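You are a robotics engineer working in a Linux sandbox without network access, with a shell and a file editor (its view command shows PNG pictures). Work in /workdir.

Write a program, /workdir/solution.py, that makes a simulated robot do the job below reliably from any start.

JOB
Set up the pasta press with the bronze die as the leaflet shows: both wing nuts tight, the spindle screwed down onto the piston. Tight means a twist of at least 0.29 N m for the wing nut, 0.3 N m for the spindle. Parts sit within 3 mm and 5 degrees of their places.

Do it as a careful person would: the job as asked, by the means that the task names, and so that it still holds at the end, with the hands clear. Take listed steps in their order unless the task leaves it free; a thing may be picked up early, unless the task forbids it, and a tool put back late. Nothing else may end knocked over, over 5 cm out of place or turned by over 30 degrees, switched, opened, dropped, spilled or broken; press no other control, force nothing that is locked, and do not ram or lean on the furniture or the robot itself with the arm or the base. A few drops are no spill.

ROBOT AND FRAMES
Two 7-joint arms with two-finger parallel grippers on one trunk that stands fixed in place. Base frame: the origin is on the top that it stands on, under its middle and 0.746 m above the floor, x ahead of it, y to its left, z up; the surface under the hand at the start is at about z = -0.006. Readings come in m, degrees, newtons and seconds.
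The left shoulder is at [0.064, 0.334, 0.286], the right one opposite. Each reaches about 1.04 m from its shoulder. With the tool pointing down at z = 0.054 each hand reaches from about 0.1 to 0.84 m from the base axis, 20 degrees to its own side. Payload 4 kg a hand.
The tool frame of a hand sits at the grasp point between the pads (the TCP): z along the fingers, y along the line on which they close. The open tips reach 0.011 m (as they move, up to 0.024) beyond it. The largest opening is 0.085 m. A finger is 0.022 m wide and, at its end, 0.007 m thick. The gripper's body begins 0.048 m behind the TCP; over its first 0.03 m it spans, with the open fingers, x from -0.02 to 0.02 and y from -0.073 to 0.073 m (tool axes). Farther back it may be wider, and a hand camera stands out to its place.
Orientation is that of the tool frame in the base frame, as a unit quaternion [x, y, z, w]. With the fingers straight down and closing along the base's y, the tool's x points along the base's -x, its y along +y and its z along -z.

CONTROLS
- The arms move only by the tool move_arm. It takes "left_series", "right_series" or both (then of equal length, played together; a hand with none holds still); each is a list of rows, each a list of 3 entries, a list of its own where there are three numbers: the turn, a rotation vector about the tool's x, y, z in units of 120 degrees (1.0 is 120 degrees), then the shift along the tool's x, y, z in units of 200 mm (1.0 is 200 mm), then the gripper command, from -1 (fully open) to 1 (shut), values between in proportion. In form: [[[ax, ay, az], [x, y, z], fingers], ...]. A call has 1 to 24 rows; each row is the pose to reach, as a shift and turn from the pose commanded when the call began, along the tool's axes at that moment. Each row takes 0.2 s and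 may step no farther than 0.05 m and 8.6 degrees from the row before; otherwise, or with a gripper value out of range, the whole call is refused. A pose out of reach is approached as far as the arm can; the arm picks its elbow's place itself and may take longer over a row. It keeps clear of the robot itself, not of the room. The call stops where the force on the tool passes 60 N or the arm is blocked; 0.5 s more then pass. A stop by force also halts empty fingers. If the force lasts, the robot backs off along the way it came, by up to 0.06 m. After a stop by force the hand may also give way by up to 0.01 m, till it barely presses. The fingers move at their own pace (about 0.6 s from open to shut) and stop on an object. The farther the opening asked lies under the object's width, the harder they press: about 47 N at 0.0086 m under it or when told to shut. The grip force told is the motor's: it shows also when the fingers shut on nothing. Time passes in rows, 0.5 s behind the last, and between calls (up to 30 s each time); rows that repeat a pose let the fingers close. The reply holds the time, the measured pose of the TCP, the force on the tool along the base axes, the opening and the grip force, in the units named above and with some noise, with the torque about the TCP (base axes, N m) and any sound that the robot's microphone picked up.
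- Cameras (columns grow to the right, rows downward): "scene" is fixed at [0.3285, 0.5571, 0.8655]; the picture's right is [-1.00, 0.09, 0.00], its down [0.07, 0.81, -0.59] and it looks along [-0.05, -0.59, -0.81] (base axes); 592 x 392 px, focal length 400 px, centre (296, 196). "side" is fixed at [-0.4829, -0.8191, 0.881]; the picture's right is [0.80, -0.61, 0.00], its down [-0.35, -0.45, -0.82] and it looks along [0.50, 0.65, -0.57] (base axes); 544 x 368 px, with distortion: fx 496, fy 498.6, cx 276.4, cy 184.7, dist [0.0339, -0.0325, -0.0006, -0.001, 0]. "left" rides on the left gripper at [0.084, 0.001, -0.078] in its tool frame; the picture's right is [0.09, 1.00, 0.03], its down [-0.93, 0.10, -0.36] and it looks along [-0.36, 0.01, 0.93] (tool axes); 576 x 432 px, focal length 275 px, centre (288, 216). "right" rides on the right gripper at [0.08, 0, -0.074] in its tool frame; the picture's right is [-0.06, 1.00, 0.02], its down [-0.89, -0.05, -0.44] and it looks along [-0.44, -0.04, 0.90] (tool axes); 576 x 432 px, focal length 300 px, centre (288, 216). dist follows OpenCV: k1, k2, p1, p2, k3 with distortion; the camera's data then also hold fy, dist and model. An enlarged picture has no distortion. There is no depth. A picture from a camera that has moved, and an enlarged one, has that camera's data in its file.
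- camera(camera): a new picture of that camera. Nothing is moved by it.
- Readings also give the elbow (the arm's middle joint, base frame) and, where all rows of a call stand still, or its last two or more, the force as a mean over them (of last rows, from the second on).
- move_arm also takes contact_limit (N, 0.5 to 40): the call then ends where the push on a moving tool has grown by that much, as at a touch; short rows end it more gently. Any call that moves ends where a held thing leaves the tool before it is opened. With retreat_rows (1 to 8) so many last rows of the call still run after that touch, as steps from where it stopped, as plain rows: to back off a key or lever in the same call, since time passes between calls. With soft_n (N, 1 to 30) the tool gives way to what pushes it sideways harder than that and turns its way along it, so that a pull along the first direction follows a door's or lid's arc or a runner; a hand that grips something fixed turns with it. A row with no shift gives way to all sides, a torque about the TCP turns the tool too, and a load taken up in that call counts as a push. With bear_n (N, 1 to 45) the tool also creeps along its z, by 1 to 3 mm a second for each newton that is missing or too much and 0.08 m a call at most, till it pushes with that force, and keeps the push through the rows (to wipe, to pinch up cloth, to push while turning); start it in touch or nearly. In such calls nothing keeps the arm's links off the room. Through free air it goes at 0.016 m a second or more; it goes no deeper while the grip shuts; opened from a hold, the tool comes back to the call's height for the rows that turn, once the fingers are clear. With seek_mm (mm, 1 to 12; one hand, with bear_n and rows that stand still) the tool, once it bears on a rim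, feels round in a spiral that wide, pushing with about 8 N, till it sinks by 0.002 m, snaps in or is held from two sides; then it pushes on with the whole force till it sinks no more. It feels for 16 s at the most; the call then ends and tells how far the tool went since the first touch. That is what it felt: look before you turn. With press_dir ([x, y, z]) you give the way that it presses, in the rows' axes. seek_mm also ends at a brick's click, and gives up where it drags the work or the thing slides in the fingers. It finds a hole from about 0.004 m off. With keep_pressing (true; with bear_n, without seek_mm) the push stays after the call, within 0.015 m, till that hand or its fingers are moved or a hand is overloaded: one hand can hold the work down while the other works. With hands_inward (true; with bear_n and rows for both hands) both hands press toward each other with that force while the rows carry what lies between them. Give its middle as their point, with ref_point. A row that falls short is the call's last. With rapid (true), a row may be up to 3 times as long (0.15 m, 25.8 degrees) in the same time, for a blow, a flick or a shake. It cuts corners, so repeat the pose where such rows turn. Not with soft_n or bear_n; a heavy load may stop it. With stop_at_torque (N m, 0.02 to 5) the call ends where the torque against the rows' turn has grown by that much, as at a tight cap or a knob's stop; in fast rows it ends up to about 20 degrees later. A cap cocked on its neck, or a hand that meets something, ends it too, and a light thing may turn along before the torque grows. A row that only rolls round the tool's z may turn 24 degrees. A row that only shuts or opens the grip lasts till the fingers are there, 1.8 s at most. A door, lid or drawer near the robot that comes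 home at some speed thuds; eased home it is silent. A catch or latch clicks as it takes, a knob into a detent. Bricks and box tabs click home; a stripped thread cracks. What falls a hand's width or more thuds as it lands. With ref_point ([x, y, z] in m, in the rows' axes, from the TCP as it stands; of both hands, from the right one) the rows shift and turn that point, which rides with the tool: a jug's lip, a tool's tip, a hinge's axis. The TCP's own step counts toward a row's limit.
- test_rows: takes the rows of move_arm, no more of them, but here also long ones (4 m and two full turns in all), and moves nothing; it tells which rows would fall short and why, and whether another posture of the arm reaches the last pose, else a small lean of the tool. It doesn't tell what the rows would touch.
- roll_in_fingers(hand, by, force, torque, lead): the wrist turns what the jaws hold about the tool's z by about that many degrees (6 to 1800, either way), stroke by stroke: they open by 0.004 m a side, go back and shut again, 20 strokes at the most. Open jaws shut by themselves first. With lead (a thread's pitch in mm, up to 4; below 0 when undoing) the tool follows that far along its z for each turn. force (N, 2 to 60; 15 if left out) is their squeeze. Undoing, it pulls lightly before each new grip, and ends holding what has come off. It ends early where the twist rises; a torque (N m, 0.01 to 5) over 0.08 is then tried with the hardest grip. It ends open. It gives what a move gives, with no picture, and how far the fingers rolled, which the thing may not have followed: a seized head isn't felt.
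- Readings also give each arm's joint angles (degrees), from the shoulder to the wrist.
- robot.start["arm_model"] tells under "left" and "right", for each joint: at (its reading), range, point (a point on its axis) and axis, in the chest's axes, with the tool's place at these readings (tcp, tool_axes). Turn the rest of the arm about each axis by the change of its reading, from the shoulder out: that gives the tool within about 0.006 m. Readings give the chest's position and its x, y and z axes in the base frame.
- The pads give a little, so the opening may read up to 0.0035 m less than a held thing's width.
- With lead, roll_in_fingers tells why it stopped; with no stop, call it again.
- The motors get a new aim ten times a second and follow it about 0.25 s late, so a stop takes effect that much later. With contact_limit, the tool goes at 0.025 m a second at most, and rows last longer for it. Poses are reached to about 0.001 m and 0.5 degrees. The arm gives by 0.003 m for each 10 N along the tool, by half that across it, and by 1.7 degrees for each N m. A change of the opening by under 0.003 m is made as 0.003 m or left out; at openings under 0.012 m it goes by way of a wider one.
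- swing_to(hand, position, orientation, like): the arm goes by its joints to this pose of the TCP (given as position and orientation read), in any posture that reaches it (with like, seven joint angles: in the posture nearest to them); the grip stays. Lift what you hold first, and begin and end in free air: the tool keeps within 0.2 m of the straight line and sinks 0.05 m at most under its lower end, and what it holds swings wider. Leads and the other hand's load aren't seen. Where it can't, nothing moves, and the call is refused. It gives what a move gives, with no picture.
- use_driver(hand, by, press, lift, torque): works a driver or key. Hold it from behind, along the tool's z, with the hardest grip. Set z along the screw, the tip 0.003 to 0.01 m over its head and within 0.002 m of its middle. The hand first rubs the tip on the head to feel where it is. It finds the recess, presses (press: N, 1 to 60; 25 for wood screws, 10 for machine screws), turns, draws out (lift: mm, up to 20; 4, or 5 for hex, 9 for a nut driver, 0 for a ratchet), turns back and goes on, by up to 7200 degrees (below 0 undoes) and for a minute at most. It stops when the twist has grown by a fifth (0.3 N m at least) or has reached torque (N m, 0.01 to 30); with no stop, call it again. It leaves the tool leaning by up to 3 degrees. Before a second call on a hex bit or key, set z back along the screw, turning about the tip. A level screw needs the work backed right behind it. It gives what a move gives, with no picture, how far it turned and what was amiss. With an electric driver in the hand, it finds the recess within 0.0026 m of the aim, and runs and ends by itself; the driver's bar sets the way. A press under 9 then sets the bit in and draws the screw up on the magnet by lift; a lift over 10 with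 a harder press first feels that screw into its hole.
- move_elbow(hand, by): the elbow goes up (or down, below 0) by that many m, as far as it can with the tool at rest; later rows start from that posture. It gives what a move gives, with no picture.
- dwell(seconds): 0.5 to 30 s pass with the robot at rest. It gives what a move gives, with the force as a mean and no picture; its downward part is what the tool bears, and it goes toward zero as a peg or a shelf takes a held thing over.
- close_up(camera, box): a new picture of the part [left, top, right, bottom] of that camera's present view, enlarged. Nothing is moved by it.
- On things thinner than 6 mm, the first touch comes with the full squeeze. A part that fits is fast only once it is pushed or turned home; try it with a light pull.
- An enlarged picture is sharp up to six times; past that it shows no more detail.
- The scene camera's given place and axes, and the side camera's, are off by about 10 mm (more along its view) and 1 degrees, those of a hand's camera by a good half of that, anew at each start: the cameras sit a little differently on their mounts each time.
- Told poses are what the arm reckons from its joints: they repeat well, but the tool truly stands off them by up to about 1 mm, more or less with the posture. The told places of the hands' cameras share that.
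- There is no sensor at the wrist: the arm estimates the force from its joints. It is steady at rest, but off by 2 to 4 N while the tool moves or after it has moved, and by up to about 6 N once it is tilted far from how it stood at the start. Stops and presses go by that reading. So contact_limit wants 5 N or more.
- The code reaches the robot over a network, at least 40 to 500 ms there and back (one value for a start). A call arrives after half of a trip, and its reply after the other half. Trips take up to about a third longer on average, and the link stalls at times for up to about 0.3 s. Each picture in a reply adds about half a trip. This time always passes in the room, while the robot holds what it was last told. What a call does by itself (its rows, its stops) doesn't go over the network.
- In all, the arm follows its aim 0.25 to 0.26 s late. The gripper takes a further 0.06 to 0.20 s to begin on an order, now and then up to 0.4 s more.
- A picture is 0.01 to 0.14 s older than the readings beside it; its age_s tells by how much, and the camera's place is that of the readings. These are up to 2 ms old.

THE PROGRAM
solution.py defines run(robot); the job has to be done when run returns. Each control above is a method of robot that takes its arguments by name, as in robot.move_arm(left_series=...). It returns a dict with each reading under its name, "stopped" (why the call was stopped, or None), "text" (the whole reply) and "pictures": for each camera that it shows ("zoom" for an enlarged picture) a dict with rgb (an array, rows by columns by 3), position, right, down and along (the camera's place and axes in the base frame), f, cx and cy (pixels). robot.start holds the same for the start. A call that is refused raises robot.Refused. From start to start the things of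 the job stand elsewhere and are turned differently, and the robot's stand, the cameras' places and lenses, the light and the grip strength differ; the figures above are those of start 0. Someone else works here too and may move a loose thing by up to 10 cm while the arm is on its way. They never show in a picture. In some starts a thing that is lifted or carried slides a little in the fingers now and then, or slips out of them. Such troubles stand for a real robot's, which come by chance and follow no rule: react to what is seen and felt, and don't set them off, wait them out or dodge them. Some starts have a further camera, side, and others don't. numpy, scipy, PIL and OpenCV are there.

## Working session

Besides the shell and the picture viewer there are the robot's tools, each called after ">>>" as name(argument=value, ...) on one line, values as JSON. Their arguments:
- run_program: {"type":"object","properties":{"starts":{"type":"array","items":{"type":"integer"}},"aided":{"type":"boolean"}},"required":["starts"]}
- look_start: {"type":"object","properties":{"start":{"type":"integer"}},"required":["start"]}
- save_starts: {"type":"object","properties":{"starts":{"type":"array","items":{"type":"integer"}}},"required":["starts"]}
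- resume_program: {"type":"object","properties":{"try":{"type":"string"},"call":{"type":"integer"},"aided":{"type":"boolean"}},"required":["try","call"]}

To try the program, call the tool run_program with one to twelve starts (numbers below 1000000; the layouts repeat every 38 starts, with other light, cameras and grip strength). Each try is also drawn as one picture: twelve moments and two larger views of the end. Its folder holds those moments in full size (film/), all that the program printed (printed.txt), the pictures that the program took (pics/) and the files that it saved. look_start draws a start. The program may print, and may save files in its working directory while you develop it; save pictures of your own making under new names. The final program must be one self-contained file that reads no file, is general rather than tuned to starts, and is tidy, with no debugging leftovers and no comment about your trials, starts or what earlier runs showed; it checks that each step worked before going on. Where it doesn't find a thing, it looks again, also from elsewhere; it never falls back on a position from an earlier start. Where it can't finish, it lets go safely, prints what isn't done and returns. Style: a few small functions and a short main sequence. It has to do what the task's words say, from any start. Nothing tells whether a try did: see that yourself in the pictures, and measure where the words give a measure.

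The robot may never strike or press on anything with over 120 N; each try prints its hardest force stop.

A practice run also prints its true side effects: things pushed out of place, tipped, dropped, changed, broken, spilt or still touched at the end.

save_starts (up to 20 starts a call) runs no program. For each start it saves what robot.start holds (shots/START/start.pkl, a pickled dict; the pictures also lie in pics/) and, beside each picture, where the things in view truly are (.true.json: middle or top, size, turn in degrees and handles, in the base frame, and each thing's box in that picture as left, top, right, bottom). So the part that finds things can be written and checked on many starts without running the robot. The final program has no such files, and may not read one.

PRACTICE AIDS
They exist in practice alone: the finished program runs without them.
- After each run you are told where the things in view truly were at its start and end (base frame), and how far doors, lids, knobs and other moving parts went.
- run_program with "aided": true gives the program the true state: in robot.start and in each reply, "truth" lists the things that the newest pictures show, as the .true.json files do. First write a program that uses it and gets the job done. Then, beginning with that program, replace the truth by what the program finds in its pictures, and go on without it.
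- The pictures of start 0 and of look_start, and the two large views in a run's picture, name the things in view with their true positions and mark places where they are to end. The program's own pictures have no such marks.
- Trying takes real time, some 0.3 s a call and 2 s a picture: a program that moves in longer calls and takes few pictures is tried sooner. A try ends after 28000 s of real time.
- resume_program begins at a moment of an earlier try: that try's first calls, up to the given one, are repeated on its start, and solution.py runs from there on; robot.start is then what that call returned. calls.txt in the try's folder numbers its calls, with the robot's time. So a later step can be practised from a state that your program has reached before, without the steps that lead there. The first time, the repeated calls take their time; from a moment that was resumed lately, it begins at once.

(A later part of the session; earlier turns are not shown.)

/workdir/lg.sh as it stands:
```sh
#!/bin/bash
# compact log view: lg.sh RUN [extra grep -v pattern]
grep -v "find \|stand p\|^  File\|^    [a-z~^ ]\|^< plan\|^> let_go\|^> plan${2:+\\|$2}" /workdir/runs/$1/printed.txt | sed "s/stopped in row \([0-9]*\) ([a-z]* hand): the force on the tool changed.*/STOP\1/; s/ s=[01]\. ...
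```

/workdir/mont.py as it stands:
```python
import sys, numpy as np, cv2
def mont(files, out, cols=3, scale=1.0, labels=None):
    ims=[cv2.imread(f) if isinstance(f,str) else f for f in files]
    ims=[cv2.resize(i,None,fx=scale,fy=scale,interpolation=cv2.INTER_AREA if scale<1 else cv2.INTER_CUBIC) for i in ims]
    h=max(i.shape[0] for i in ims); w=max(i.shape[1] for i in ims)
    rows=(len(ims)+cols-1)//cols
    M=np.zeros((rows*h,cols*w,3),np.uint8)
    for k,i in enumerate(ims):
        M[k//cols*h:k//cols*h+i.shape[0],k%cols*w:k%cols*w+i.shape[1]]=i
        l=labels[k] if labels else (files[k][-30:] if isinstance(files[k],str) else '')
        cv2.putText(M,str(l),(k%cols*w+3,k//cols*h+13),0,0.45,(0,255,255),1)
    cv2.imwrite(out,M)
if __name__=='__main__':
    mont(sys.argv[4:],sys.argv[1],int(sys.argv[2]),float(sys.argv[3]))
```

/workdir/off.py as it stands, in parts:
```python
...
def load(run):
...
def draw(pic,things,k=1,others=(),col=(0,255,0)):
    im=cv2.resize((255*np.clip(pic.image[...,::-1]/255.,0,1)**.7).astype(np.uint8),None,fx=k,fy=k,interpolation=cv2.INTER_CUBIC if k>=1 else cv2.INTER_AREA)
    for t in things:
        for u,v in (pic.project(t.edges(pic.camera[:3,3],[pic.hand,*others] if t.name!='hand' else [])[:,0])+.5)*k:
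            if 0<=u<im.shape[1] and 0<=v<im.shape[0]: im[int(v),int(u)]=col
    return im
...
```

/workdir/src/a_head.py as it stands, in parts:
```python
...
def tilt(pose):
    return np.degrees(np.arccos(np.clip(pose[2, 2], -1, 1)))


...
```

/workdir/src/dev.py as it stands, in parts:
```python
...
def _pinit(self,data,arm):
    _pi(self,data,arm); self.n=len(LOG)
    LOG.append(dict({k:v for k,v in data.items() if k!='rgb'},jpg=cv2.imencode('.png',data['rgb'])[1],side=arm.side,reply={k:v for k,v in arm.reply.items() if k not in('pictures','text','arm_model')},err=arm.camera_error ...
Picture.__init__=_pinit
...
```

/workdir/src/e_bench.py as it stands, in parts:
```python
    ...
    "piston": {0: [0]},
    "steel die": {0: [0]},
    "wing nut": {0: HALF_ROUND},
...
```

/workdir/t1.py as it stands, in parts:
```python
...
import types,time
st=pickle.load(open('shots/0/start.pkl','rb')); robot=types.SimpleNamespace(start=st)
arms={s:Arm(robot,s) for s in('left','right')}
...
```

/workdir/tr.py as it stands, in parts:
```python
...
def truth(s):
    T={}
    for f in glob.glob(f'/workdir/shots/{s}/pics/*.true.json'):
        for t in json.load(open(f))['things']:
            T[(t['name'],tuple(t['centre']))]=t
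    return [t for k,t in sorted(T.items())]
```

View /workdir/v/a.png

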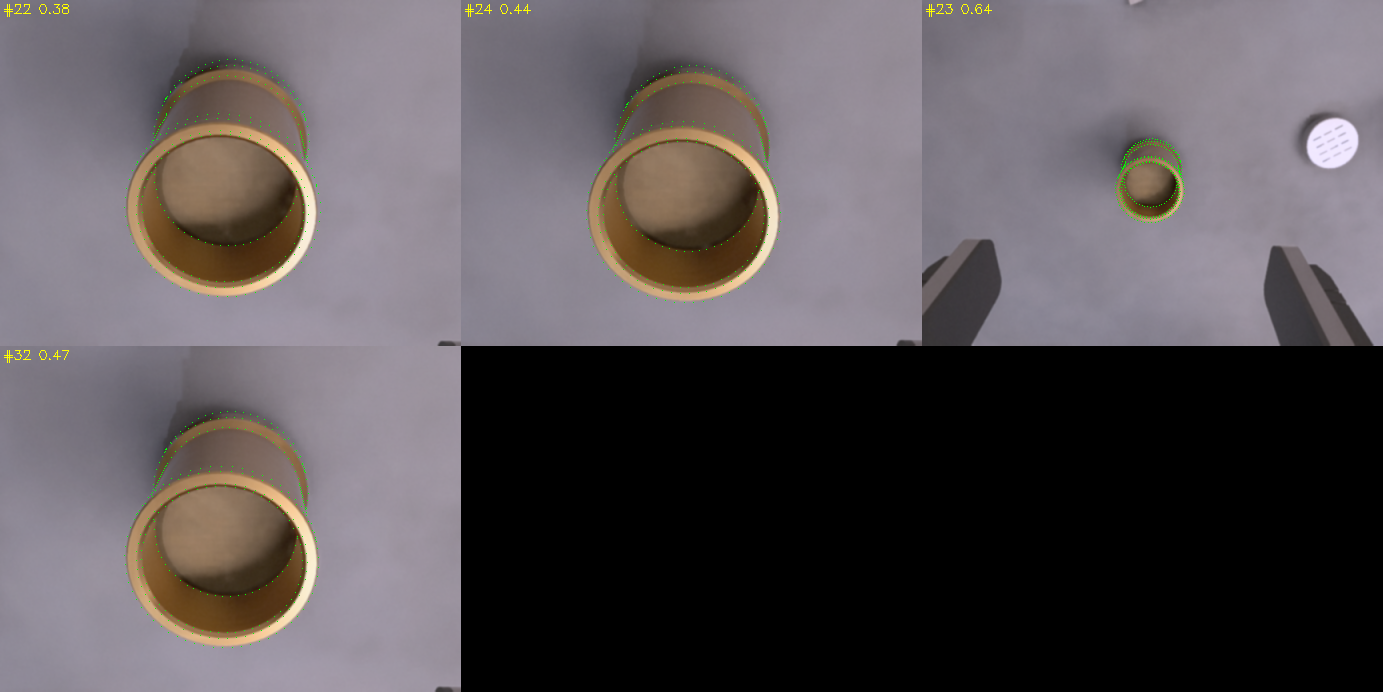

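```bash
cd /workdir && cat > st.py <<'E'
import glob,re,collections,sys
import numpy as np
S=collections.defaultdict(list)
for f in sorted(glob.glob('runs/*/printed.txt')):
    if int(f[5:8])<int(sys.argv[1]): continue
    ctx=''
    for l in open(f):
        if l.startswith('> '): ctx=l.split()[1]; k=0
        m=re.match(r'\s+fit#(\d+) (.*?) p\[(.*?)\] q=([-\d.]+)',l)
        if m:
            k=k+1 if ctx else 0
            S[(m[2],ctx+(str(k) if ctx in('pick',) else ''))].append(float(m[4]))
for k in sorted(S): 
    v=np.sort(S[k]); print(k,len(v),' '.join(f'{int(x*100)}' for x in (v if len(v)<16 else np.r_[v[:12],np.median(v),v[-1]])))
E
python3 st.py 15
```

```text
('barrel', 'bring') 6 83 85 86 87 87 90
('barrel', 'let_go') 6 80 85 85 87 88 89
('barrel', 'pick1') 12 38 40 41 41 44 47 64 75 82 86 86 87
('barrel', 'pick2') 6 65 85 85 85 86 88
('barrel', 'pick3') 6 77 79 81 82 85 87
('barrel', 'pick4') 1 81
('barrel', 'recover') 5 61 63 64 64 64
('barrel', 'seat') 6 82 83 83 84 87 88
('bronze die', 'bring') 8 79 82 86 86 87 88 88 90
('bronze die', 'let_go') 7 84 89 90 93 94 95 95
('bronze die', 'pick1') 12 85 87 87 88 88 88 89 90 91 92 93 93
('bronze die', 'pick2') 12 0 1 83 86 86 87 88 89 89 89 90 91
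('bronze die', 'pick3') 10 74 77 83 84 85 87 87 87 87 88
('bronze die', 'pick4') 1 84
('bronze die', 'put_down') 2 82 85
('bronze die', 'recover') 3 88 95 96
('bronze die', 'seat') 8 81 85 86 86 87 90 90 91
('piston', 'bring') 6 66 70 72 72 77 78
('piston', 'let_go') 7 76 78 80 80 82 83 86
('piston', 'pick1') 7 71 72 81 81 82 83 84
('piston', 'pick2') 7 65 68 73 74 76 77 78
('piston', 'pick3') 7 55 57 62 63 64 71 72
('piston', 'pick4') 1 64
('piston', 'put_down') 2 63 67
('piston', 'seat') 6 66 69 69 72 75 76
('spindle', 'gauge') 5 31 33 39 72 81
('spindle', 'hover') 4 37 37 69 71
('spindle', 'let_go') 2 70 77
('spindle', 'pick1') 7 3 63 68 69 72 73 80
('spindle', 'pick2') 6 48 65 71 75 76 79
('spindle', 'pick3') 5 35 71 75 76 82
('spindle', 'put_down') 4 31 35 81 82
('spindle', 'recover') 14 9 9 11 13 23 28 34 35 37 38 38 39 46 73
('spindle', 'seat') 2 82 82
('stand', '') 55 44 45 68 68 68 70 72 72 72 72 72 72 76 80
('stand', 'hover') 3 69 72 74
('stand', 'recover') 30 73 73 73 73 73 73 74 74 74 74 74 74 76 79
('stand', 'seat') 17 62 64 71 73 73 74 74 74 76 76 77 77 76 84
('wing nut', '') 32 0 32 56 59 59 60 60 62 62 62 63 63 64 71
('wing nut', 'bring') 4 63 68 70 70
('wing nut', 'gauge') 116 32 33 34 36 36 36 37 37 37 37 37 38 65 74
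('wing nut', 'hover') 4 63 63 65 66
('wing nut', 'let_go') 7 1 63 63 67 69 70 71
('wing nut', 'pick1') 13 49 61 64 66 66 68 68 69 70 70 73 74 74
('wing nut', 'pick2') 13 49 61 64 66 66 67 67 67 67 68 68 69 69
('wing nut', 'pick3') 9 39 55 55 57 61 61 61 65 68
('wing nut', 'recover') 21 -1 0 0 0 0 0 0 6 14 16 38 42 38 69
('wing nut', 'seat') 8 61 61 61 62 63 64 67 68
('yoke', 'bring') 42 41 42 76 80 80 80 80 80 81 81 81 81 83 87
('yoke', 'gauge') 40 67 73 73 76 76 76 76 77 77 77 78 78 78 84
('yoke', 'let_go') 7 79 80 81 84 84 84 90
('yoke', 'pick1') 30 1 4 5 33 43 44 48 52 84 84 84 84 85 88
('yoke', 'pick2') 26 42 44 44 45 83 83 83 83 84 84 84 85 85 88
('yoke', 'pick3') 24 36 41 80 81 81 81 81 81 82 83 83 83 83 86
('yoke', 'recover') 13 51 86 86 86 86 87 87 88 89 89 89 89 92
('yoke', 'seat') 4 80 80 84 85
```

```bash
cd /workdir && ./lg.sh 028_start3 | sed -n '/install.*bronze/,$p' | head -30; sed -n '100,125p' runs/028_start3/calls.txt | cut -c1-220
```

```text
> install c99 t211 r190  bronze die
> pick c103 t211 r199  bronze die[212.8 376.3 -6.9 y0.0 t0.0] grasp right w47 [1.2 -4.5 26.7 y-75.0 t165.0]
   fit#8 bronze die p[26] q=0.88 [213.4 377.4 -7.0 y-0.1 t0.0] moved [ 0.6  1.1 -0.1]
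   fit#9 bronze die p[27] q=0.87 [213.6 377.4 -6.9 y0.1 t0.0] moved [0.2 0.  0.1]
   c110 t232 r cl [214.1 372.6 19.4 y-74.8 t165.2] F[0.8, -1.3, 0.4] T[0.32, 0.03, 0.17] w59.2 g0.0  
   fit#10 bronze die p[28] q=0.74 [212.4 376.9 32.2 y-0.0 t0.2] moved [-1.1  0.3 -0.5]
> put_down c113 t236 r213   [68.8 152.3 -6.9 y30.0 t0.0]
Trouble: the right arm stopped: out of reach
> recover c114 t241 r218 
> put_down c114 t241 r218   [68.8 152.3 -6.9 y30.0 t0.0]
Trouble: the right arm stopped: out of reach
> recover c115 t243 r221 
> put_down c115 t243 r222   [68.8 152.3 -6.9 y30.0 t0.0]
Trouble: the right arm stopped: out of reach
> recover c116 t246 r224 
> put_down c116 t246 r225   [68.8 152.3 -6.9 y30.0 t0.0]
Trouble: the right arm stopped: out of reach
> recover c117 t248 r227 
> put_down c117 t248 r227   [68.8 152.3 -6.9 y30.0 t0.0]
Trouble: the right arm stopped: out of reach
> recover c118 t250 r230 
> put_down c118 t250 r230   [68.8 152.3 -6.9 y30.0 t0.0]
Trouble: the right arm stopped: out of reach
> recover c119 t253 r233 
> put_down c119 t253 r233   [68.8 152.3 -6.9 y30.0 t0.0]
Trouble: the right arm stopped: out of reach
> recover c120 t255 r235 
> put_down c120 t255 r236   [68.8 152.3 -6.9 y30.0 t0.0]
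Trouble: the right arm stopped: out of reach
> recover c121 t257 r238 
100 214.6 s test_rows
101 215.6 s test_rows
102 216.6 s test_rows
103 217.7 s test_rows
104 223.3 s move_arm
105 224.5 s move_arm
106 224.9 s close_up
107 227.1 s move_arm
108 228.3 s move_arm
109 228.7 s close_up
110 231.8 s move_arm
111 233.5 s move_arm
112 235.5 s move_arm
113 236.1 s close_up
114 240.7 s move_arm
115 243.4 s move_arm
116 245.7 s move_arm
117 247.8 s move_arm
118 250.5 s move_arm
119 252.9 s move_arm
120 255.2 s move_arm
121 257.3 s move_arm
122 259.7 s move_arm
123 267.5 s move_arm
124 267.9 s close_up
125 269.6 s move_arm
```

```bash
cd /workdir && cat tr.py; ls; python3 -c "
from tr import truth
import numpy as np
for s in range(20):
    t=truth(s)
    print(s,t if s==0 else '')
" | head -5 | cut -c1-1800
```

```text
import json,glob
def truth(s):
    T={}
    for f in glob.glob(f'/workdir/shots/{s}/pics/*.true.json'):
        for t in json.load(open(f))['things']:
            T[(t['name'],tuple(t['centre']))]=t
    return [t for k,t in sorted(T.items())]
build.py
cal.pkl
ed.py
g0.py
g1.py
g2.py
g3.py
geo.py
lg.sh
lib0.py
lib1.py
mont.py
off.py
pics
refit.py
res.sh
runs
shots
sm.sh
solution.py
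src
st.py
start0
state.py
t1.py
t2.py
t3.py
t4.py
t5.py
t6.py
t7.py
t8.py
tr.py
v
x0.pkl
x1.pkl
0 [{'name': 'bronze die', 'centre': [0.089, 0.075, 0.001], 'size': [0.048, 0.048, 0.013], 'yaw': 174.0, 'tilt': 0, 'foot_top_z': [-0.006, 0.007]}, {'name': 'flour bag', 'centre': [0.552, -0.428, 0.093], 'corners': [[0.501, -0.391, -0.006], [0.55, -0.491, -0.006], [0.596, -0.468, -0.006], [0.55, -0.368, 0.082]], 'top_z': 0.193, 'box': [0, 204, 52, 260]}, {'name': 'flour bag', 'centre': [0.565, -0.576, 0.093], 'corners': [[0.513, -0.611, -0.006], [0.559, -0.636, -0.006], [0.612, -0.539, 0.082], [0.565, -0.514, -0.006]], 'top_z': 0.193}, {'name': 'leaflet', 'centre': [0.588, 0.045, 0.12], 'size': [0.398, 0.183, 0.252], 'yaw': -100.0, 'tilt': 0, 'foot_top_z': [-0.006, 0.246], 'box': [79, 201, 376, 432]}, {'name': 'loaded barrel', 'centre': [0.406, 0.305, 0.03], 'size': [0.057, 0.057, 0.072], 'yaw': 147.0, 'tilt': 0, 'foot_top_z': [-0.006, 0.066], 'box': [392, 176, 443, 221]}, {'name': 'parts block', 'centre': [0.245, -0.209, 0.014], 'size': [0.181, 0.061, 0.04], 'yaw': -75.0, 'tilt': 0, 'foot_top_z': [-0.006, 0.034], 'box': [31, 24, 171, 95]}, {'name': 'piston', 'centre': [0.391, 0.14, 0.011], 'size': [0.044, 0.044, 0.034], 'yaw': 81.0, 'tilt': 0, 'foot_top_z': [-0.006, 0.028], 'box': [307, 163, 332, 189]}, {'name': 'spindle', 'centre': [0.173, -0.332, 0.004], 'size': [0.093, 0.025, 0.086], 'yaw': 64.0, 'tilt': 86, 'foot_top_z': [-0.011, 0.02], 'box': [0, 0, 41, 42]}, {'name': 'steel ribbon die', 'centre': [0.377, 0.222, 0.001], 'size': [0.048, 0.048, 0.013], 'yaw': -55.0, 'tilt': 0, 'foot_top_z': [-0.006, 0.007], 'box': [352, 158, 381, 187]}, {'name': 'wing nut', 'centre': [0.243, -0.284, 0.037], 'size': [0.04, 0.016, 0.022], 'yaw': 12.0, 'tilt': 0, 'foot_top_z': [0.026, 0.048],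 'box': [25, 34, 51, 68]}, {'name': 'wing nut', 'centre': [0.248, -0.236, 0.037], 'size': [0.04,
1 
2 
3 
4 
```

View /workdir/runs/028_start3/film.png

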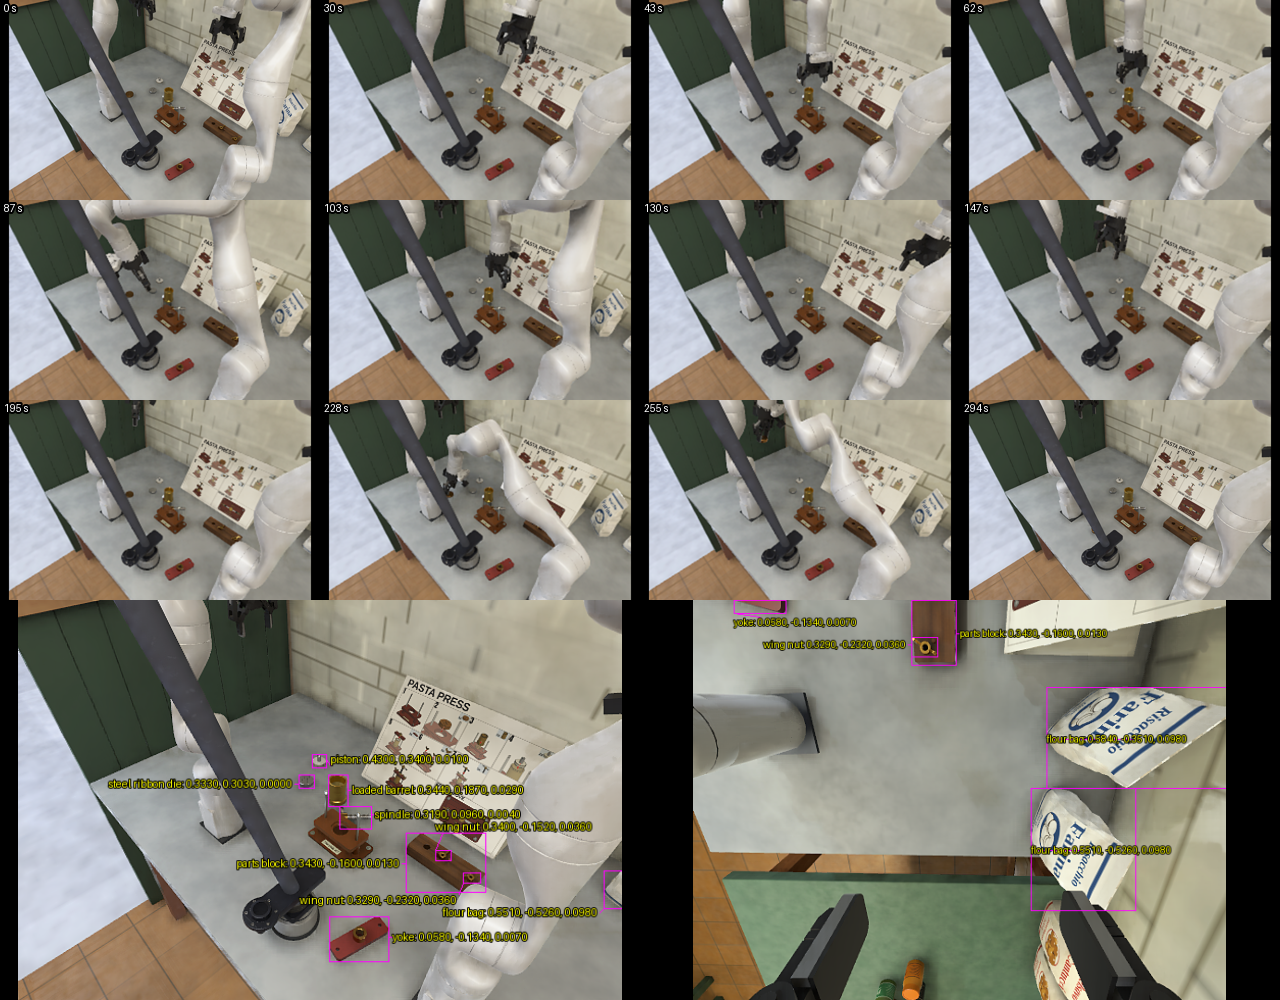

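```bash
cd /workdir && cat > dist.py <<'E'
from off import *
N={'bronze die':'bronze die','loaded barrel':'barrel','parts block':'block','piston':'piston','spindle':'spindle','steel ribbon die':'steel die','wing nut':'wing nut','yoke':'yoke'}
import re
st={}
for f in sorted(glob.glob('runs/*/printed.txt')):
    s=int(re.search(r'start(\d+)',f)[1])%38
    for l in open(f):
        m=re.match(r'\s+fit#5 stand p.*q=([\d.]+) \[(.*?) yaw (.*?) tilt.* s=([\d.]+)',l)
        if m: st[s]=[float(x) for x in m[2].split()]+[float(m[3]),float(m[4])]
print(st)
try: print(pickle.load(open('cal.pkl','rb')).keys()); c=pickle.load(open('cal.pkl','rb')); print(list(c.values())[0])
except Exception as e: print(e)
im=np.full((800,1200,3),255,np.uint8)
P=lambda x,y:(int(600-y*1000),int(700-x*1000))
col=dict(zip(N,[(0,100,200),(0,200,200),(50,50,100),(150,150,150),(255,0,0),(200,200,100),(0,200,0),(0,0,255)]))
for s in range(20):
    for t in truth(s):
        if t['name'] in N:
            cv2.circle(im,P(*t['centre'][:2]),6,col[t['name']],-1); cv2.putText(im,f"{N[t['name']][:2]}{s}",P(*t['centre'][:2]),0,.4,(0,0,0))
for y in(-.33,0,.33): cv2.circle(im,P(.06*(y!=0),y),46,(0,0,0),1)
for s,v in st.items(): cv2.drawMarker(im,P(v[0]/1e3,v[1]/1e3),(255,0,255))
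cv2.imwrite('v/a.png',im)
S=pickle.load(open('shots/0/start.pkl','rb')); print(S['arm_model']['left'])
E
python3 dist.py
```

```text
{0: [253.0, 61.3, -5.8, 84.2, 0.95], 2: [297.3, 15.3, -10.0, 93.4, 1.003], 3: [228.8, 72.3, -6.9, 87.5, 0.938], 1: [277.9, -71.6, -0.7, 84.1, 1.029], 4: [281.2, 99.1, -3.2, 87.0, 1.01], 5: [329.6, 48.2, -0.2, 88.3, 0.979], 6: [237.5, 76.1, -0.7, 92.8, 1.021]}
dict_keys([1, 2, 3, 6, 8, 10, 11, 12, 14, 15, 17, 19])
(array([[ 0.1061, -0.9944,  0.    ,  0.2779],
       [ 0.9944,  0.1061,  0.    , -0.0717],
       [ 0.    ,  0.    ,  1.    ,  0.0002],
       [ 0.    ,  0.    ,  0.    ,  1.    ]]), np.float64(1.018592447161279), {'left': array([[ 1.    ,  0.0033,  0.0013,  0.0037],
       [-0.0033,  1.    , -0.0017,  0.004 ],
       [-0.0013,  0.0017,  1.    , -0.0017],
       [ 0.    ,  0.    ,  0.    ,  1.    ]]), 'right': array([[ 1.    , -0.0002, -0.0009,  0.0017],
       [ 0.0002,  1.    , -0.0055, -0.0047],
       [ 0.0009,  0.0055,  1.    ,  0.0014],
       [ 0.    ,  0.    ,  0.    ,  1.    ]])})
{'at': [42.7, 11.08, 5.03, 77.23, -0.94, 91.77, 142.18], 'range': [[-175.0, 175.0], [-126.0, 126.0], [-175.0, 175.0], [2.0, 145.0], [-175.0, 175.0], [-117.0, 117.0], [-175.0, 175.0]], 'point': [[0.06, 0.33, -0.1283], [0.0636, 0.334, 0.0], [0.0977, 0.3112, 0.2065], [0.1235, 0.2788, 0.4128], [0.2842, 0.146, 0.419], [0.3678, 0.081, 0.4222], [0.3676, 0.081, 0.2548]], 'axis': [[0.0, 0.0, -1.0], [0.6782, 0.7349, 0.0], [0.1412, -0.1303, 0.9814], [0.6124, 0.7904, 0.0168], [0.7898, -0.6126, 0.0301], [0.6129, 0.7902, 0.0004], [-0.0003, 0.0008, -1.0]], 'slides': [False, False, False, False, False, False, False], 'tcp': [0.3676, 0.0811, 0.1127], 'tool_axes': [[-1.0, -0.0004, 0.0003], [-0.0004, 1.0, 0.0008], [-0.0003, 0.0008, -1.0]]}
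```

View /workdir/v/a.png

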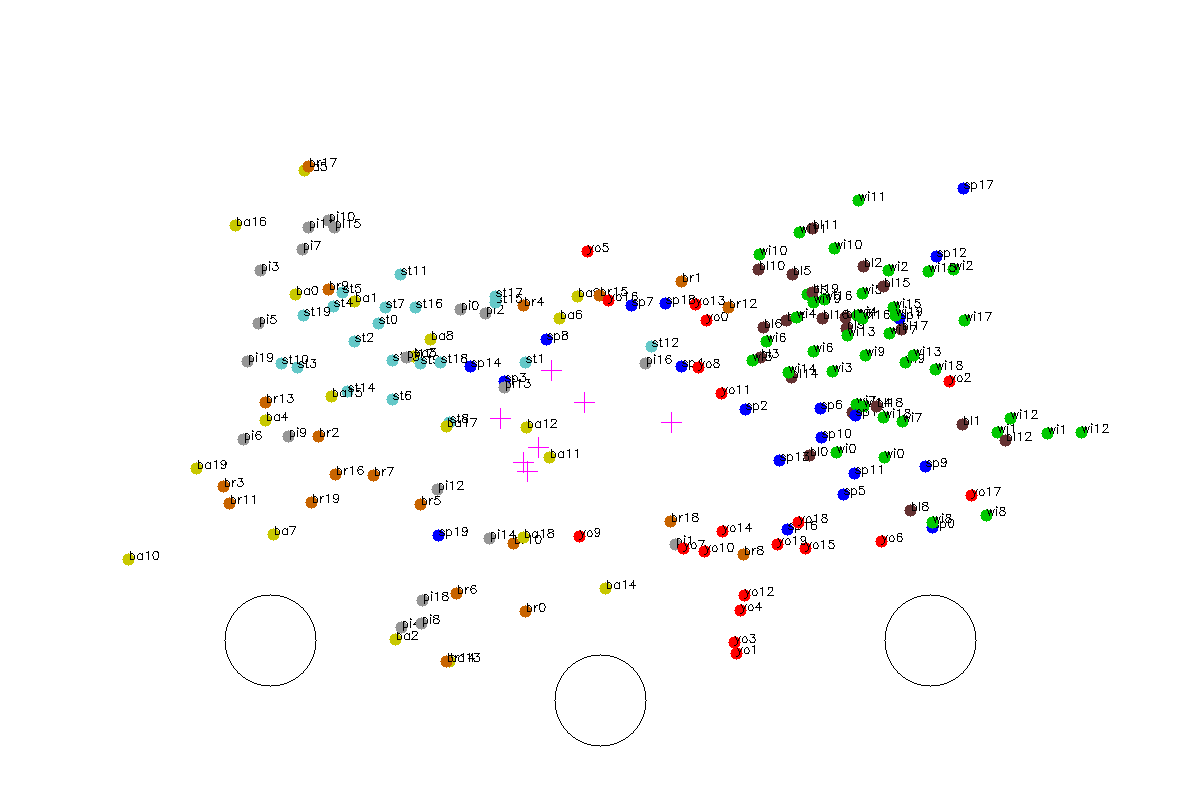

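```bash
cd /workdir && ./lg.sh 028_start0 | sed -n '/install.*spindle/,$p' | head -30; echo; ./lg.sh 028_start5 | sed -n '/install.*spindle/,$p' | head -36; grep -n "find \|wing" runs/028_start4/printed.txt | head -30
```

```text
> install c617 t1357 r1308  spindle
> pick c620 t1370 r1317  spindle[133.6 -315.0 1.2 y66.0 t85.5] grasp right w14 [0.0 16.5 52.7 y-90.0 t135.0]
   fit#125 spindle p[104] q=0.68 [133.8 -313.0 1.5 y64.2 t86.1] moved [0.2 2.  0.3]
   fit#126 spindle p[105] q=0.76 [133.8 -313.0 1.5 y64.2 t86.0] moved [-0. -0.  0.]
   c625 t1381 r cl [180.6 -335.3 21.0 y-25.9 t139.1] F[0.5, 0.2, 2.4] T[-0.11, 0.1, -0.16] w25.9 g0.0  
   fit#127 spindle p[106] q=0.75 [134.0 -313.1 39.5 y63.9 t84.7] moved [ 0.5  0.4 -1.1]
> put_down c628 t1384 r1328   [93.0 151.3 -5.8 y-150.0 t0.0]
   fit#128 spindle p[107] q=0.31 [92.1 152.4 18.9 y-151.1 t1.2] moved [-2.   1.   0.3]
   fit#129 spindle p[108] q=0.35 [93.4 150.9 -1.1 y-150.1 t0.2] moved [ 0.5 -0.1 -0.3]
   c636 t1403 r cl [101.8 137.4 47.6 y122.0 t137.2] F[0.6, 0.7, 2.7] T[-0.42, 0.08, -0.01] w14.9 g45.0 STOP8
< let_go spindle[93.1 151.4 -6.1 y-150.1 t0.2]
> pick c639 t1406 r1351  spindle[93.1 151.4 -6.1 y-150.1 t0.2] grasp right w25 [-0.0 0.0 91.5 y180.0 t180.0]
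   fit#130 spindle p[109] q=0.03 [95.1 158.1 -6.1 y-150.9 t0.2] moved [ 2.   6.7 -0. ]
Trouble: the spindle is no longer where it was
> recover c641 t1412 r1355 
   fit#131 spindle p[110, 111] q=0.46 [96.4 164.1 -1.1 y-157.0 t85.5] moved [-0.3 -0.1 -2.3]
> install c648 t1426 r1366  spindle
Trouble: the spindle cannot be gripped
> recover c648 t1426 r1366 
   fit#132 spindle p[112, 113] q=0.38 [96.9 163.6 0.5 y-156.6 t85.5] moved [ 0.1 -0.9 -0.7]
> install c657 t1442 r1378  spindle
Trouble: the spindle cannot be gripped
> recover c657 t1442 r1378 
   fit#133 spindle p[114, 115] q=0.38 [97.5 163.8 0.4 y-155.8 t85.5] moved [ 0.8 -1.7 -0.8]
> install c666 t1458 r1390  spindle
Trouble: the spindle cannot be gripped
> recover c666 t1458 r1390 
   fit#134 spindle p[116, 117] q=0.37 [99.1 165.1 0.1 y-154.5 t85.5] moved [ 2.7  0.8 -1.1]
> install c676 t1476 r1402  spindle
Trouble: the spindle cannot be gripped

> install c584 t1134 r1150  spindle
> pick c588 t1147 r1159  spindle[211.9 -285.7 7.1 y-174.0 t85.5] grasp right w15 [0.0 16.5 53.7 y-90.0 t135.0]
   fit#110 spindle p[98] q=0.80 [210.6 -288.8 6.9 y-175.2 t85.3] moved [-1.4 -3.1 -0.2]
   fit#111 spindle p[99] q=0.79 [210.0 -288.4 6.9 y-175.4 t85.3] moved [-0.5  0.5  0. ]
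   c593 t1156 r cl [206.0 -236.3 28.1 y94.8 t139.8] F[-0.8, 0.4, 0.7] T[0.14, -0.23, 0.14] w26.5 g0.1  
   fit#112 spindle p[100] q=0.76 [210.2 -288.5 45.4 y-175.4 t84.3] moved [ 0.5 -0.  -1.5]
> put_down c596 t1159 r1169   [169.6 88.2 -0.2 y75.0 t0.0]
   fit#113 spindle p[101] q=0.82 [169.9 88.0 24.9 y75.3 t0.7] moved [ 0.7 -0.3  0.1]
   fit#114 spindle p[102] q=0.81 [169.6 87.9 4.3 y74.9 t0.7] moved [ 0.4  0.  -0.1]
   c602 t1170 r cl [152.4 93.2 54.2 y-14.8 t136.0] F[0.1, 0.4, -0.9] T[-0.16, -0.41, 0.05] w15.2 g74.3 STOP8
< let_go spindle[170.1 88.0 -0.1 y74.7 t1.1]
> pick c605 t1172 r1183  spindle[170.1 88.0 -0.1 y74.7 t1.1] grasp right w25 [0.0 -0.0 93.5 y-0.0 t180.0]
   fit#115 spindle p[103] q=0.73 [167.8 88.0 -0.9 y74.8 t1.1] moved [-2.3 -0.  -0.8]
   fit#116 spindle p[104] q=0.71 [167.8 87.8 -1.0 y74.8 t1.1] moved [-0.  -0.2 -0.1]
   c610 t1182 r cl [165.6 88.1 92.4 y75.0 t179.1] F[1.1, 0.0, 1.0] T[-0.07, -0.15, 0.18] w37.2 g0.1  
   fit#117 spindle p[105] q=0.82 [165.6 84.9 37.9 y75.4 t1.3] moved [-1.6 -2.1 -1.2]
> seat c613 t1184 r1194   [329.6 48.2 159.5 y178.3 t0.0]
   fit#118 spindle p[106] q=0.82 [331.3 47.8 183.6 y178.4 t0.2] moved [ 0.9  0.2 -1. ]
   fit#119 spindle p[107] q=0.82 [329.3 48.7 164.3 y178.4 t0.2] moved [0.3 0.1 0.5]
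   c620 t1195 r cl [328.9 48.5 250.8 y178.4 t178.1] F[0.6, 0.4, -2.6] T[-0.04, -0.06, 0.04] w25.5 g72.8 STOP10
   c621 t1201 r {'bear_n': 5, 'stop_at_torque': 0.4} [328.6 48.8 248.9 y-10.6 t178.4] F[-2.4, 0.7, 1.8] T[0.04, -0.28, 0.01] w25.3 g71.3  
   c622 t1203 r {'bear_n': 5, 'stop_at_torque': 0.4} [329.5 49.8 248.1 y-81.4 t178.8] F[-1.8, 3.5, 1.5] T[0.13, -0.41, -0.07] w25.3 g72.4  
   c623 t1205 r cl [329.5 49.8 248.1 y-81.4 t178.8] F[0.2, 4.2, -1.7] T[-0.03, -0.29, -0.08] w25.3 g72.5 STOP7
< seat True
< let_go spindle[329.3 51.2 152.9 y-81.4 t0.6]
   fit#121 spindle p[109, 110] q=0.77 [329.2 48.5 155.8 y-79.0 t0.2] moved [-0.1 -2.7  2.9]
Trouble: the spindle is not seated
> recover c632 t1218 r1235 
   fit#122 spindle p[111, 112] q=0.09 [220.2 162.5 6.9 y-11.0 t85.5] moved [ 0.4 -0.7 -0.2]
   fit#123 spindle p[111, 112] q=0.73 [331.1 48.1 157.2 y-78.6 t1.4] moved [ 1.9 -0.4  1.5]
> install c642 t1238 r1250  spindle
> pick c643 t1238 r1251  spindle[331.1 48.1 157.2 y-78.6 t1.4] grasp left w25 [0.0 -0.0 93.5 y-0.0 t180.0]
   fit#124 spindle p[113] q=0.69 [331.6 48.3 157.2 y-78.6 t1.4] moved [ 0.4  0.1 -0. ]
   fit#125 spindle p[114] q=0.65 [331.9 48.7 157.3 y-78.6 t1.4] moved [0.3 0.4 0.1]
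   c648 t1247 l cl [329.3 48.7 250.4 y-78.8 t178.7] F[-1.1, 0.9, -2.7] T[0.01, -0.27, 0.06] w38.0 g0.0  
   c650 t1250 l {} [329.0 48.5 290.5 y-78.8 t178.6] F[0.4, 1.3, -1.4] T[-0.1, 0.05, 0.08] w16.0 g0.1 stopped in row 5 (left hand): the held thing left the tool; the commanded pose is now the
1:   find stand 0.49 [281.0 95.0 0.0 yaw 88.0 tilt 0.0] 0.4s
8:   find leaflet 0.35 [505.2 -6.9 -3.2 yaw 2.0 tilt 0.0] 21.5s
9:   find leaflet 0.42 [503.2 3.1 -3.2 yaw 2.0 tilt 0.0] 9.9s
10:   find leaflet 0.44 [501.2 7.1 -3.2 yaw 2.0 tilt 0.0] 7.7s
11:   find leaflet 0.43 [501.2 7.1 -3.2 yaw 2.0 tilt 0.0] 8.0s
12:   find leaflet 0.33 [501.2 -2.9 -3.2 yaw 2.0 tilt 0.0] 3.1s
13:   find leaflet 0.28 [501.2 15.1 -3.2 yaw 0.0 tilt 0.0] 1.9s
14:   find leaflet 0.28 [503.2 -12.9 -3.2 yaw 2.0 tilt 0.0] 3.3s
15:   find leaflet 0.31 [503.2 -16.9 -3.2 yaw 2.0 tilt 0.0] 0.7s
16:   find block 0.83 [379.2 -186.9 -3.2 yaw 108.0 tilt 0.0] 0.5s
17:   find barrel 0.77 [281.2 335.1 -3.2 yaw 0.0 tilt 0.0] 0.7s
18:   find yoke 0.53 [89.2 -140.9 -3.2 yaw 88.0 tilt 0.0] 0.4s
19:   find bronze die 0.94 [395.2 77.1 -3.2 yaw 0.0 tilt 0.0] 0.2s
20:   find spindle 0.51 [335.2 -80.9 -3.2 yaw 116.0 tilt 0.0] 2.0s
21:   find piston 0.69 [71.2 197.1 -3.2 yaw 0.0 tilt 0.0] 0.6s
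22:   find steel die 0.69 [395.2 265.1 -3.2 yaw 0.0 tilt 0.0] 0.2s
23:   find wing nut 0.00 [379.2 -186.9 -3.2 yaw 108.0 tilt 0.0] 0.2s
24:   find wing nut 0.08 [317.0 -74.5 31.2 yaw 156.0 tilt 0.0] 0.2s
25:   find wing nut 0.07 [294.2 -64.8 -3.2 yaw 104.0 tilt 0.0] 0.2s
26:   find wing nut 0.09 [309.6 -72.5 31.2 yaw 104.0 tilt 0.0] 0.2s
27:   fit#6 wing nut p[26, 27] q=0.00 [379.2 -186.9 -3.2 yaw 108.0 tilt 0.0] moved [0. 0. 0.] s=1.010
28:   find wing nut 0.18 [313.2 329.1 -3.2 yaw 64.0 tilt 0.0] 1.8s
29:   find wing nut 0.19 [308.8 319.3 -3.2 yaw 48.0 tilt 0.0] 0.2s
30:   find wing nut 0.18 [289.2 366.2 31.2 yaw 8.0 tilt 0.0] 0.2s
31:   fit#7 wing nut p[36, 37] q=0.32 [305.8 320.5 -3.1 yaw 51.5 tilt 0.0] moved [-3.   1.2  0.1] s=1.010
32:   find wing nut 0.00 [379.2 -186.9 -3.2 yaw 108.0 tilt 0.0] 0.1s
33:   find wing nut 0.00 [379.2 -186.9 -3.2 yaw 108.0 tilt 0.0] 0.2s
34:   find wing nut 0.08 [317.0 -74.5 31.2 yaw 156.0 tilt 0.0] 0.2s
35:   find wing nut 0.00 [379.2 -186.9 -3.2 yaw 108.0 tilt 0.0] 0.2s
36:   find wing nut 0.00 [379.2 -186.9 -3.2 yaw 108.0 tilt 0.0] 0.2s
```

```bash
cd /workdir && python3 off.py 028_start0 127 128 129 130 131 134 && cp v/a.png v/b.png && cat > q.py <<'E'
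from off import *
arms,P=load('028_start4')
mont([draw(P[k],[],1) for k in (24,25,16,17)],'v/a.png',2,1)
E
python3 q.py
```

```text
(no output)
```

View /workdir/v/b.png

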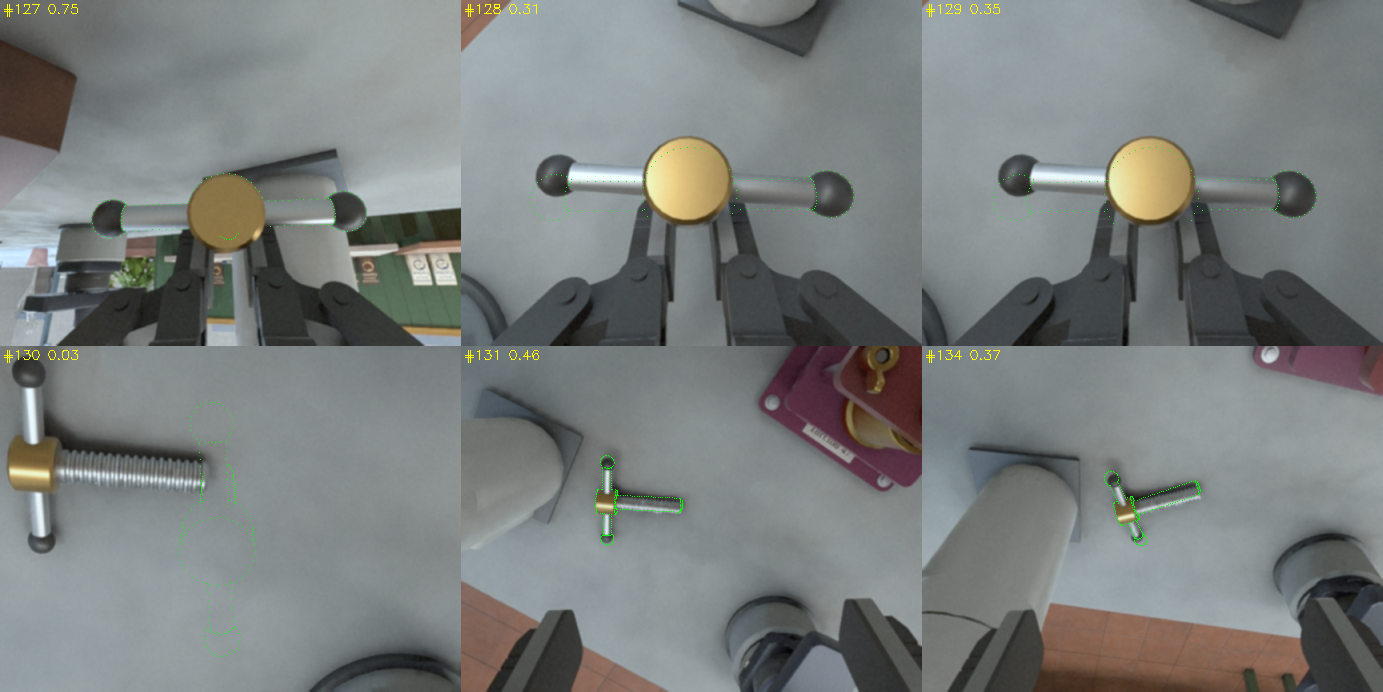

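View /workdir/v/a.png

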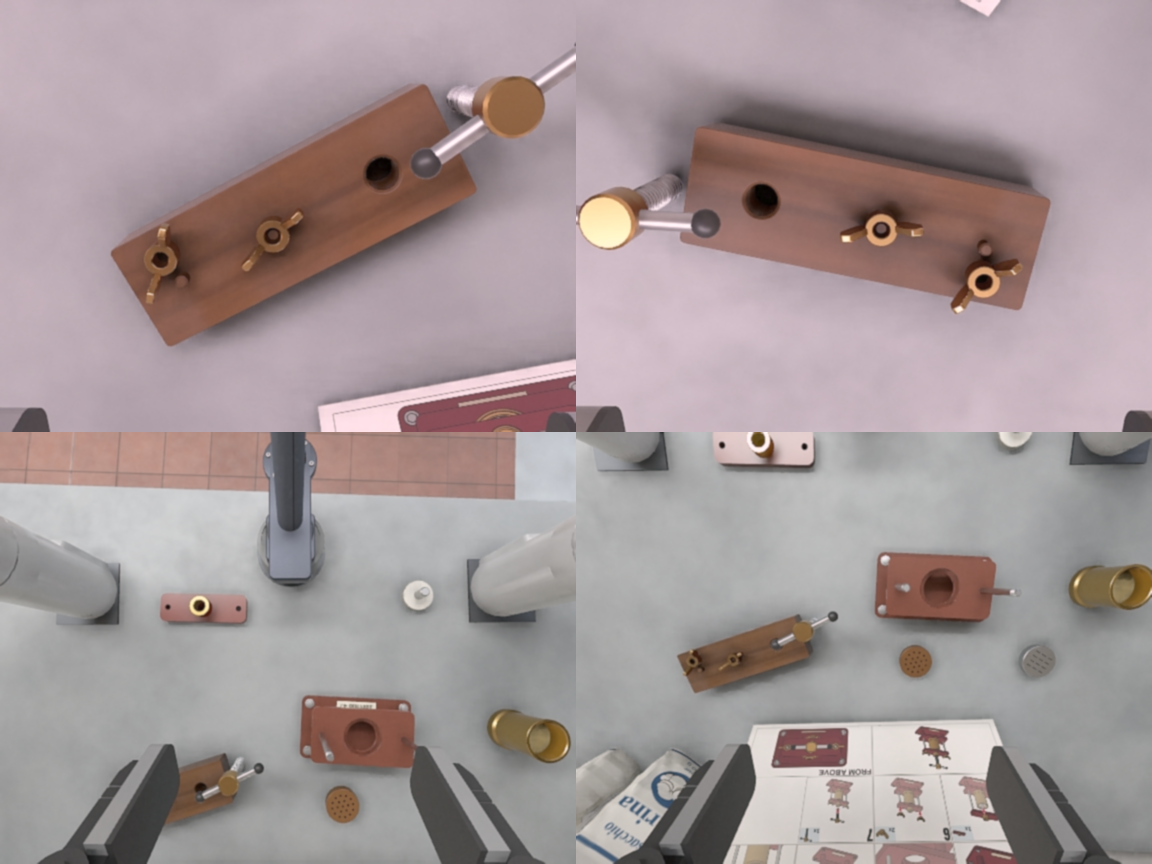

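```bash
cd /workdir
for s in 0 1 3 4 5 6; do grep "fit#[25] stand" runs/028_start$s/printed.txt | sed 's/p\[[^]]*\]//'; python3 -c "
from tr import truth
print({t['name'][:6]:(t['size'],t['foot_top_z']) for t in truth($s) if t['name'] in('parts block','yoke','loaded barrel')}, [round(t['size'][0]/.19,3) for t in truth($s) if t['name']=='parts block'])"; done; ./lg.sh 028_start5 | grep -i "yoke" | cut -c1-120 | head -30
```

```text
   fit#2 stand  q=0.74 [253.2 61.7 -6.1 yaw 84.2 tilt 0.0] moved [0. 0. 0.] s=0.953
   fit#5 stand  q=0.76 [253.0 61.3 -5.8 yaw 84.2 tilt 0.0] moved [ 0. -0.  0.] s=0.950
{'loaded': ([0.057, 0.057, 0.072], [-0.006, 0.066]), 'parts ': ([0.181, 0.061, 0.04], [-0.006, 0.034]), 'yoke': ([0.13, 0.042, 0.029], [-0.006, 0.023])} [0.953]
   fit#2 stand  q=0.75 [277.2 -71.0 -1.7 yaw 84.1 tilt 0.0] moved [ 0. -0. -0.] s=1.020
   fit#5 stand  q=0.78 [277.9 -71.6 -0.7 yaw 84.1 tilt 0.0] moved [ 0.  0. -0.] s=1.029
{'loaded': ([0.061, 0.061, 0.078], [-0.001, 0.076]), 'parts ': ([0.194, 0.065, 0.043], [-0.001, 0.041]), 'yoke': ([0.139, 0.045, 0.031], [-0.001, 0.029])} [1.021]
   fit#2 stand  q=0.76 [228.9 71.8 -6.5 yaw 87.4 tilt 0.0] moved [-0. -0.  0.] s=0.938
   fit#5 stand  q=0.77 [228.8 72.3 -6.9 yaw 87.5 tilt 0.0] moved [ 0.  0. -0.] s=0.938
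{'loaded': ([0.056, 0.056, 0.071], [-0.007, 0.065]), 'parts ': ([0.178, 0.06, 0.039], [-0.007, 0.033]), 'yoke': ([0.128, 0.041, 0.028], [-0.007, 0.022])} [0.937]
   fit#2 stand  q=0.73 [280.7 98.5 -3.5 yaw 87.1 tilt 0.0] moved [-0. -0. -0.] s=1.011
   fit#5 stand  q=0.80 [281.2 99.1 -3.2 yaw 87.0 tilt 0.0] moved [-0.  0.  0.] s=1.010
{'loaded': ([0.061, 0.061, 0.077], [-0.003, 0.073]), 'parts ': ([0.192, 0.065, 0.042], [-0.003, 0.039]), 'yoke': ([0.137, 0.044, 0.03], [-0.003, 0.027])} [1.011]
   fit#2 stand  q=0.72 [329.7 47.9 -0.6 yaw 88.6 tilt 0.0] moved [0. 0. 0.] s=0.984
   fit#5 stand  q=0.78 [329.6 48.2 -0.2 yaw 88.3 tilt 0.0] moved [-0. -0.  0.] s=0.979
{'loaded': ([0.059, 0.059, 0.075], [0.0, 0.075]), 'parts ': ([0.186, 0.063, 0.041], [0.0, 0.041]), 'yoke': ([0.133, 0.043, 0.029], [0.0, 0.029])} [0.979]
   fit#2 stand  q=0.78 [237.3 76.0 -0.2 yaw 92.9 tilt 0.0] moved [-0.  0.  0.] s=1.020
   fit#5 stand  q=0.79 [237.5 76.1 -0.7 yaw 92.8 tilt 0.0] moved [-0.  0.  0.] s=1.021
{'loaded': ([0.061, 0.061, 0.077], [0.0, 0.077]), 'parts ': ([0.194, 0.065, 0.043], [0.0, 0.043]), 'yoke': ([0.139, 0.045, 0.031], [0.0, 0.03])} [1.021]
> install c179 t284 r308  yoke
> pick c183 t291 r313  yoke[449.6 12.2 -0.2 y36.0 t0.0] grasp right w43 [0.0 -0.0 25.2 y-0.0 t180.0]
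   fit#29 yoke p[50] q=0.88 [449.2 11.7 -0.2 y37.3 t0.0] moved [-0.4 -0.5 -0. ]
   fit#30 yoke p[51] q=0.87 [449.1 11.5 -0.1 y37.3 t0.0] moved [-0.1 -0.2  0. ]
   fit#31 yoke p[52] q=0.86 [449.6 11.2 39.7 y37.3 t0.1] moved [ 0.3 -0.6 -0.1]
   fit#32 yoke p[53] q=0.80 [329.9 48.3 174.4 y88.2 t0.3] moved [-0.  0. -0.]
   fit#33 yoke p[54] q=0.80 [329.8 48.2 154.6 y88.2 t0.3] moved [-0.2 -0.1  0.1]
< let_go yoke[329.7 48.3 129.1 y88.1 t0.2]
   fit#35 yoke p[56, 57] q=0.84 [329.4 48.7 128.7 y88.3 t0.1] moved [-0.4  0.4 -0.4]
   fit#43 yoke p[66, 67] q=0.79 [329.5 48.4 129.4 y88.6 t0.3] moved [ 0.2 -0.3  0.6]
   fit#48 yoke p[68, 69] q=0.81 [329.8 48.4 130.2 y88.6 t0.3] moved [0.3 0.  0.9]
   fit#53 yoke p[70, 71] q=0.79 [330.0 48.9 129.3 y88.6 t0.4] moved [ 0.2  0.4 -0.9]
   fit#58 yoke p[72, 73] q=0.76 [330.1 48.6 129.4 y88.6 t0.4] moved [ 0.1 -0.3  0.1]
   fit#63 yoke p[74, 75] q=0.76 [330.1 48.7 129.0 y88.6 t0.5] moved [ 0.   0.1 -0.4]
   fit#75 yoke p[84, 85] q=0.82 [329.6 48.8 129.1 y88.3 t0.0] moved [-0.5  0.1  0.1]
   fit#80 yoke p[86, 87] q=0.83 [329.3 48.6 127.9 y88.3 t0.4] moved [-0.3 -0.2 -1.2]
   fit#85 yoke p[88, 89] q=0.82 [329.2 48.5 127.7 y88.3 t0.5] moved [-0.  -0.1 -0.2]
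   fit#90 yoke p[90, 91] q=0.81 [329.2 48.6 128.0 y88.3 t0.3] moved [-0.1  0.1  0.3]
   fit#95 yoke p[92, 93] q=0.79 [329.3 48.5 128.0 y88.3 t0.2] moved [ 0.1 -0.   0. ]
   fit#100 yoke p[94, 95] q=0.77 [329.6 48.3 128.8 y88.6 t0.6] moved [ 0.3 -0.3  0.8]
   fit#105 yoke p[96, 97] q=0.67 [329.1 48.1 126.8 y89.1 t0.7] moved [-0.6 -0.2 -2. ]
BUILT yoke [ -0.1   0.6 129.6] 0.7
```

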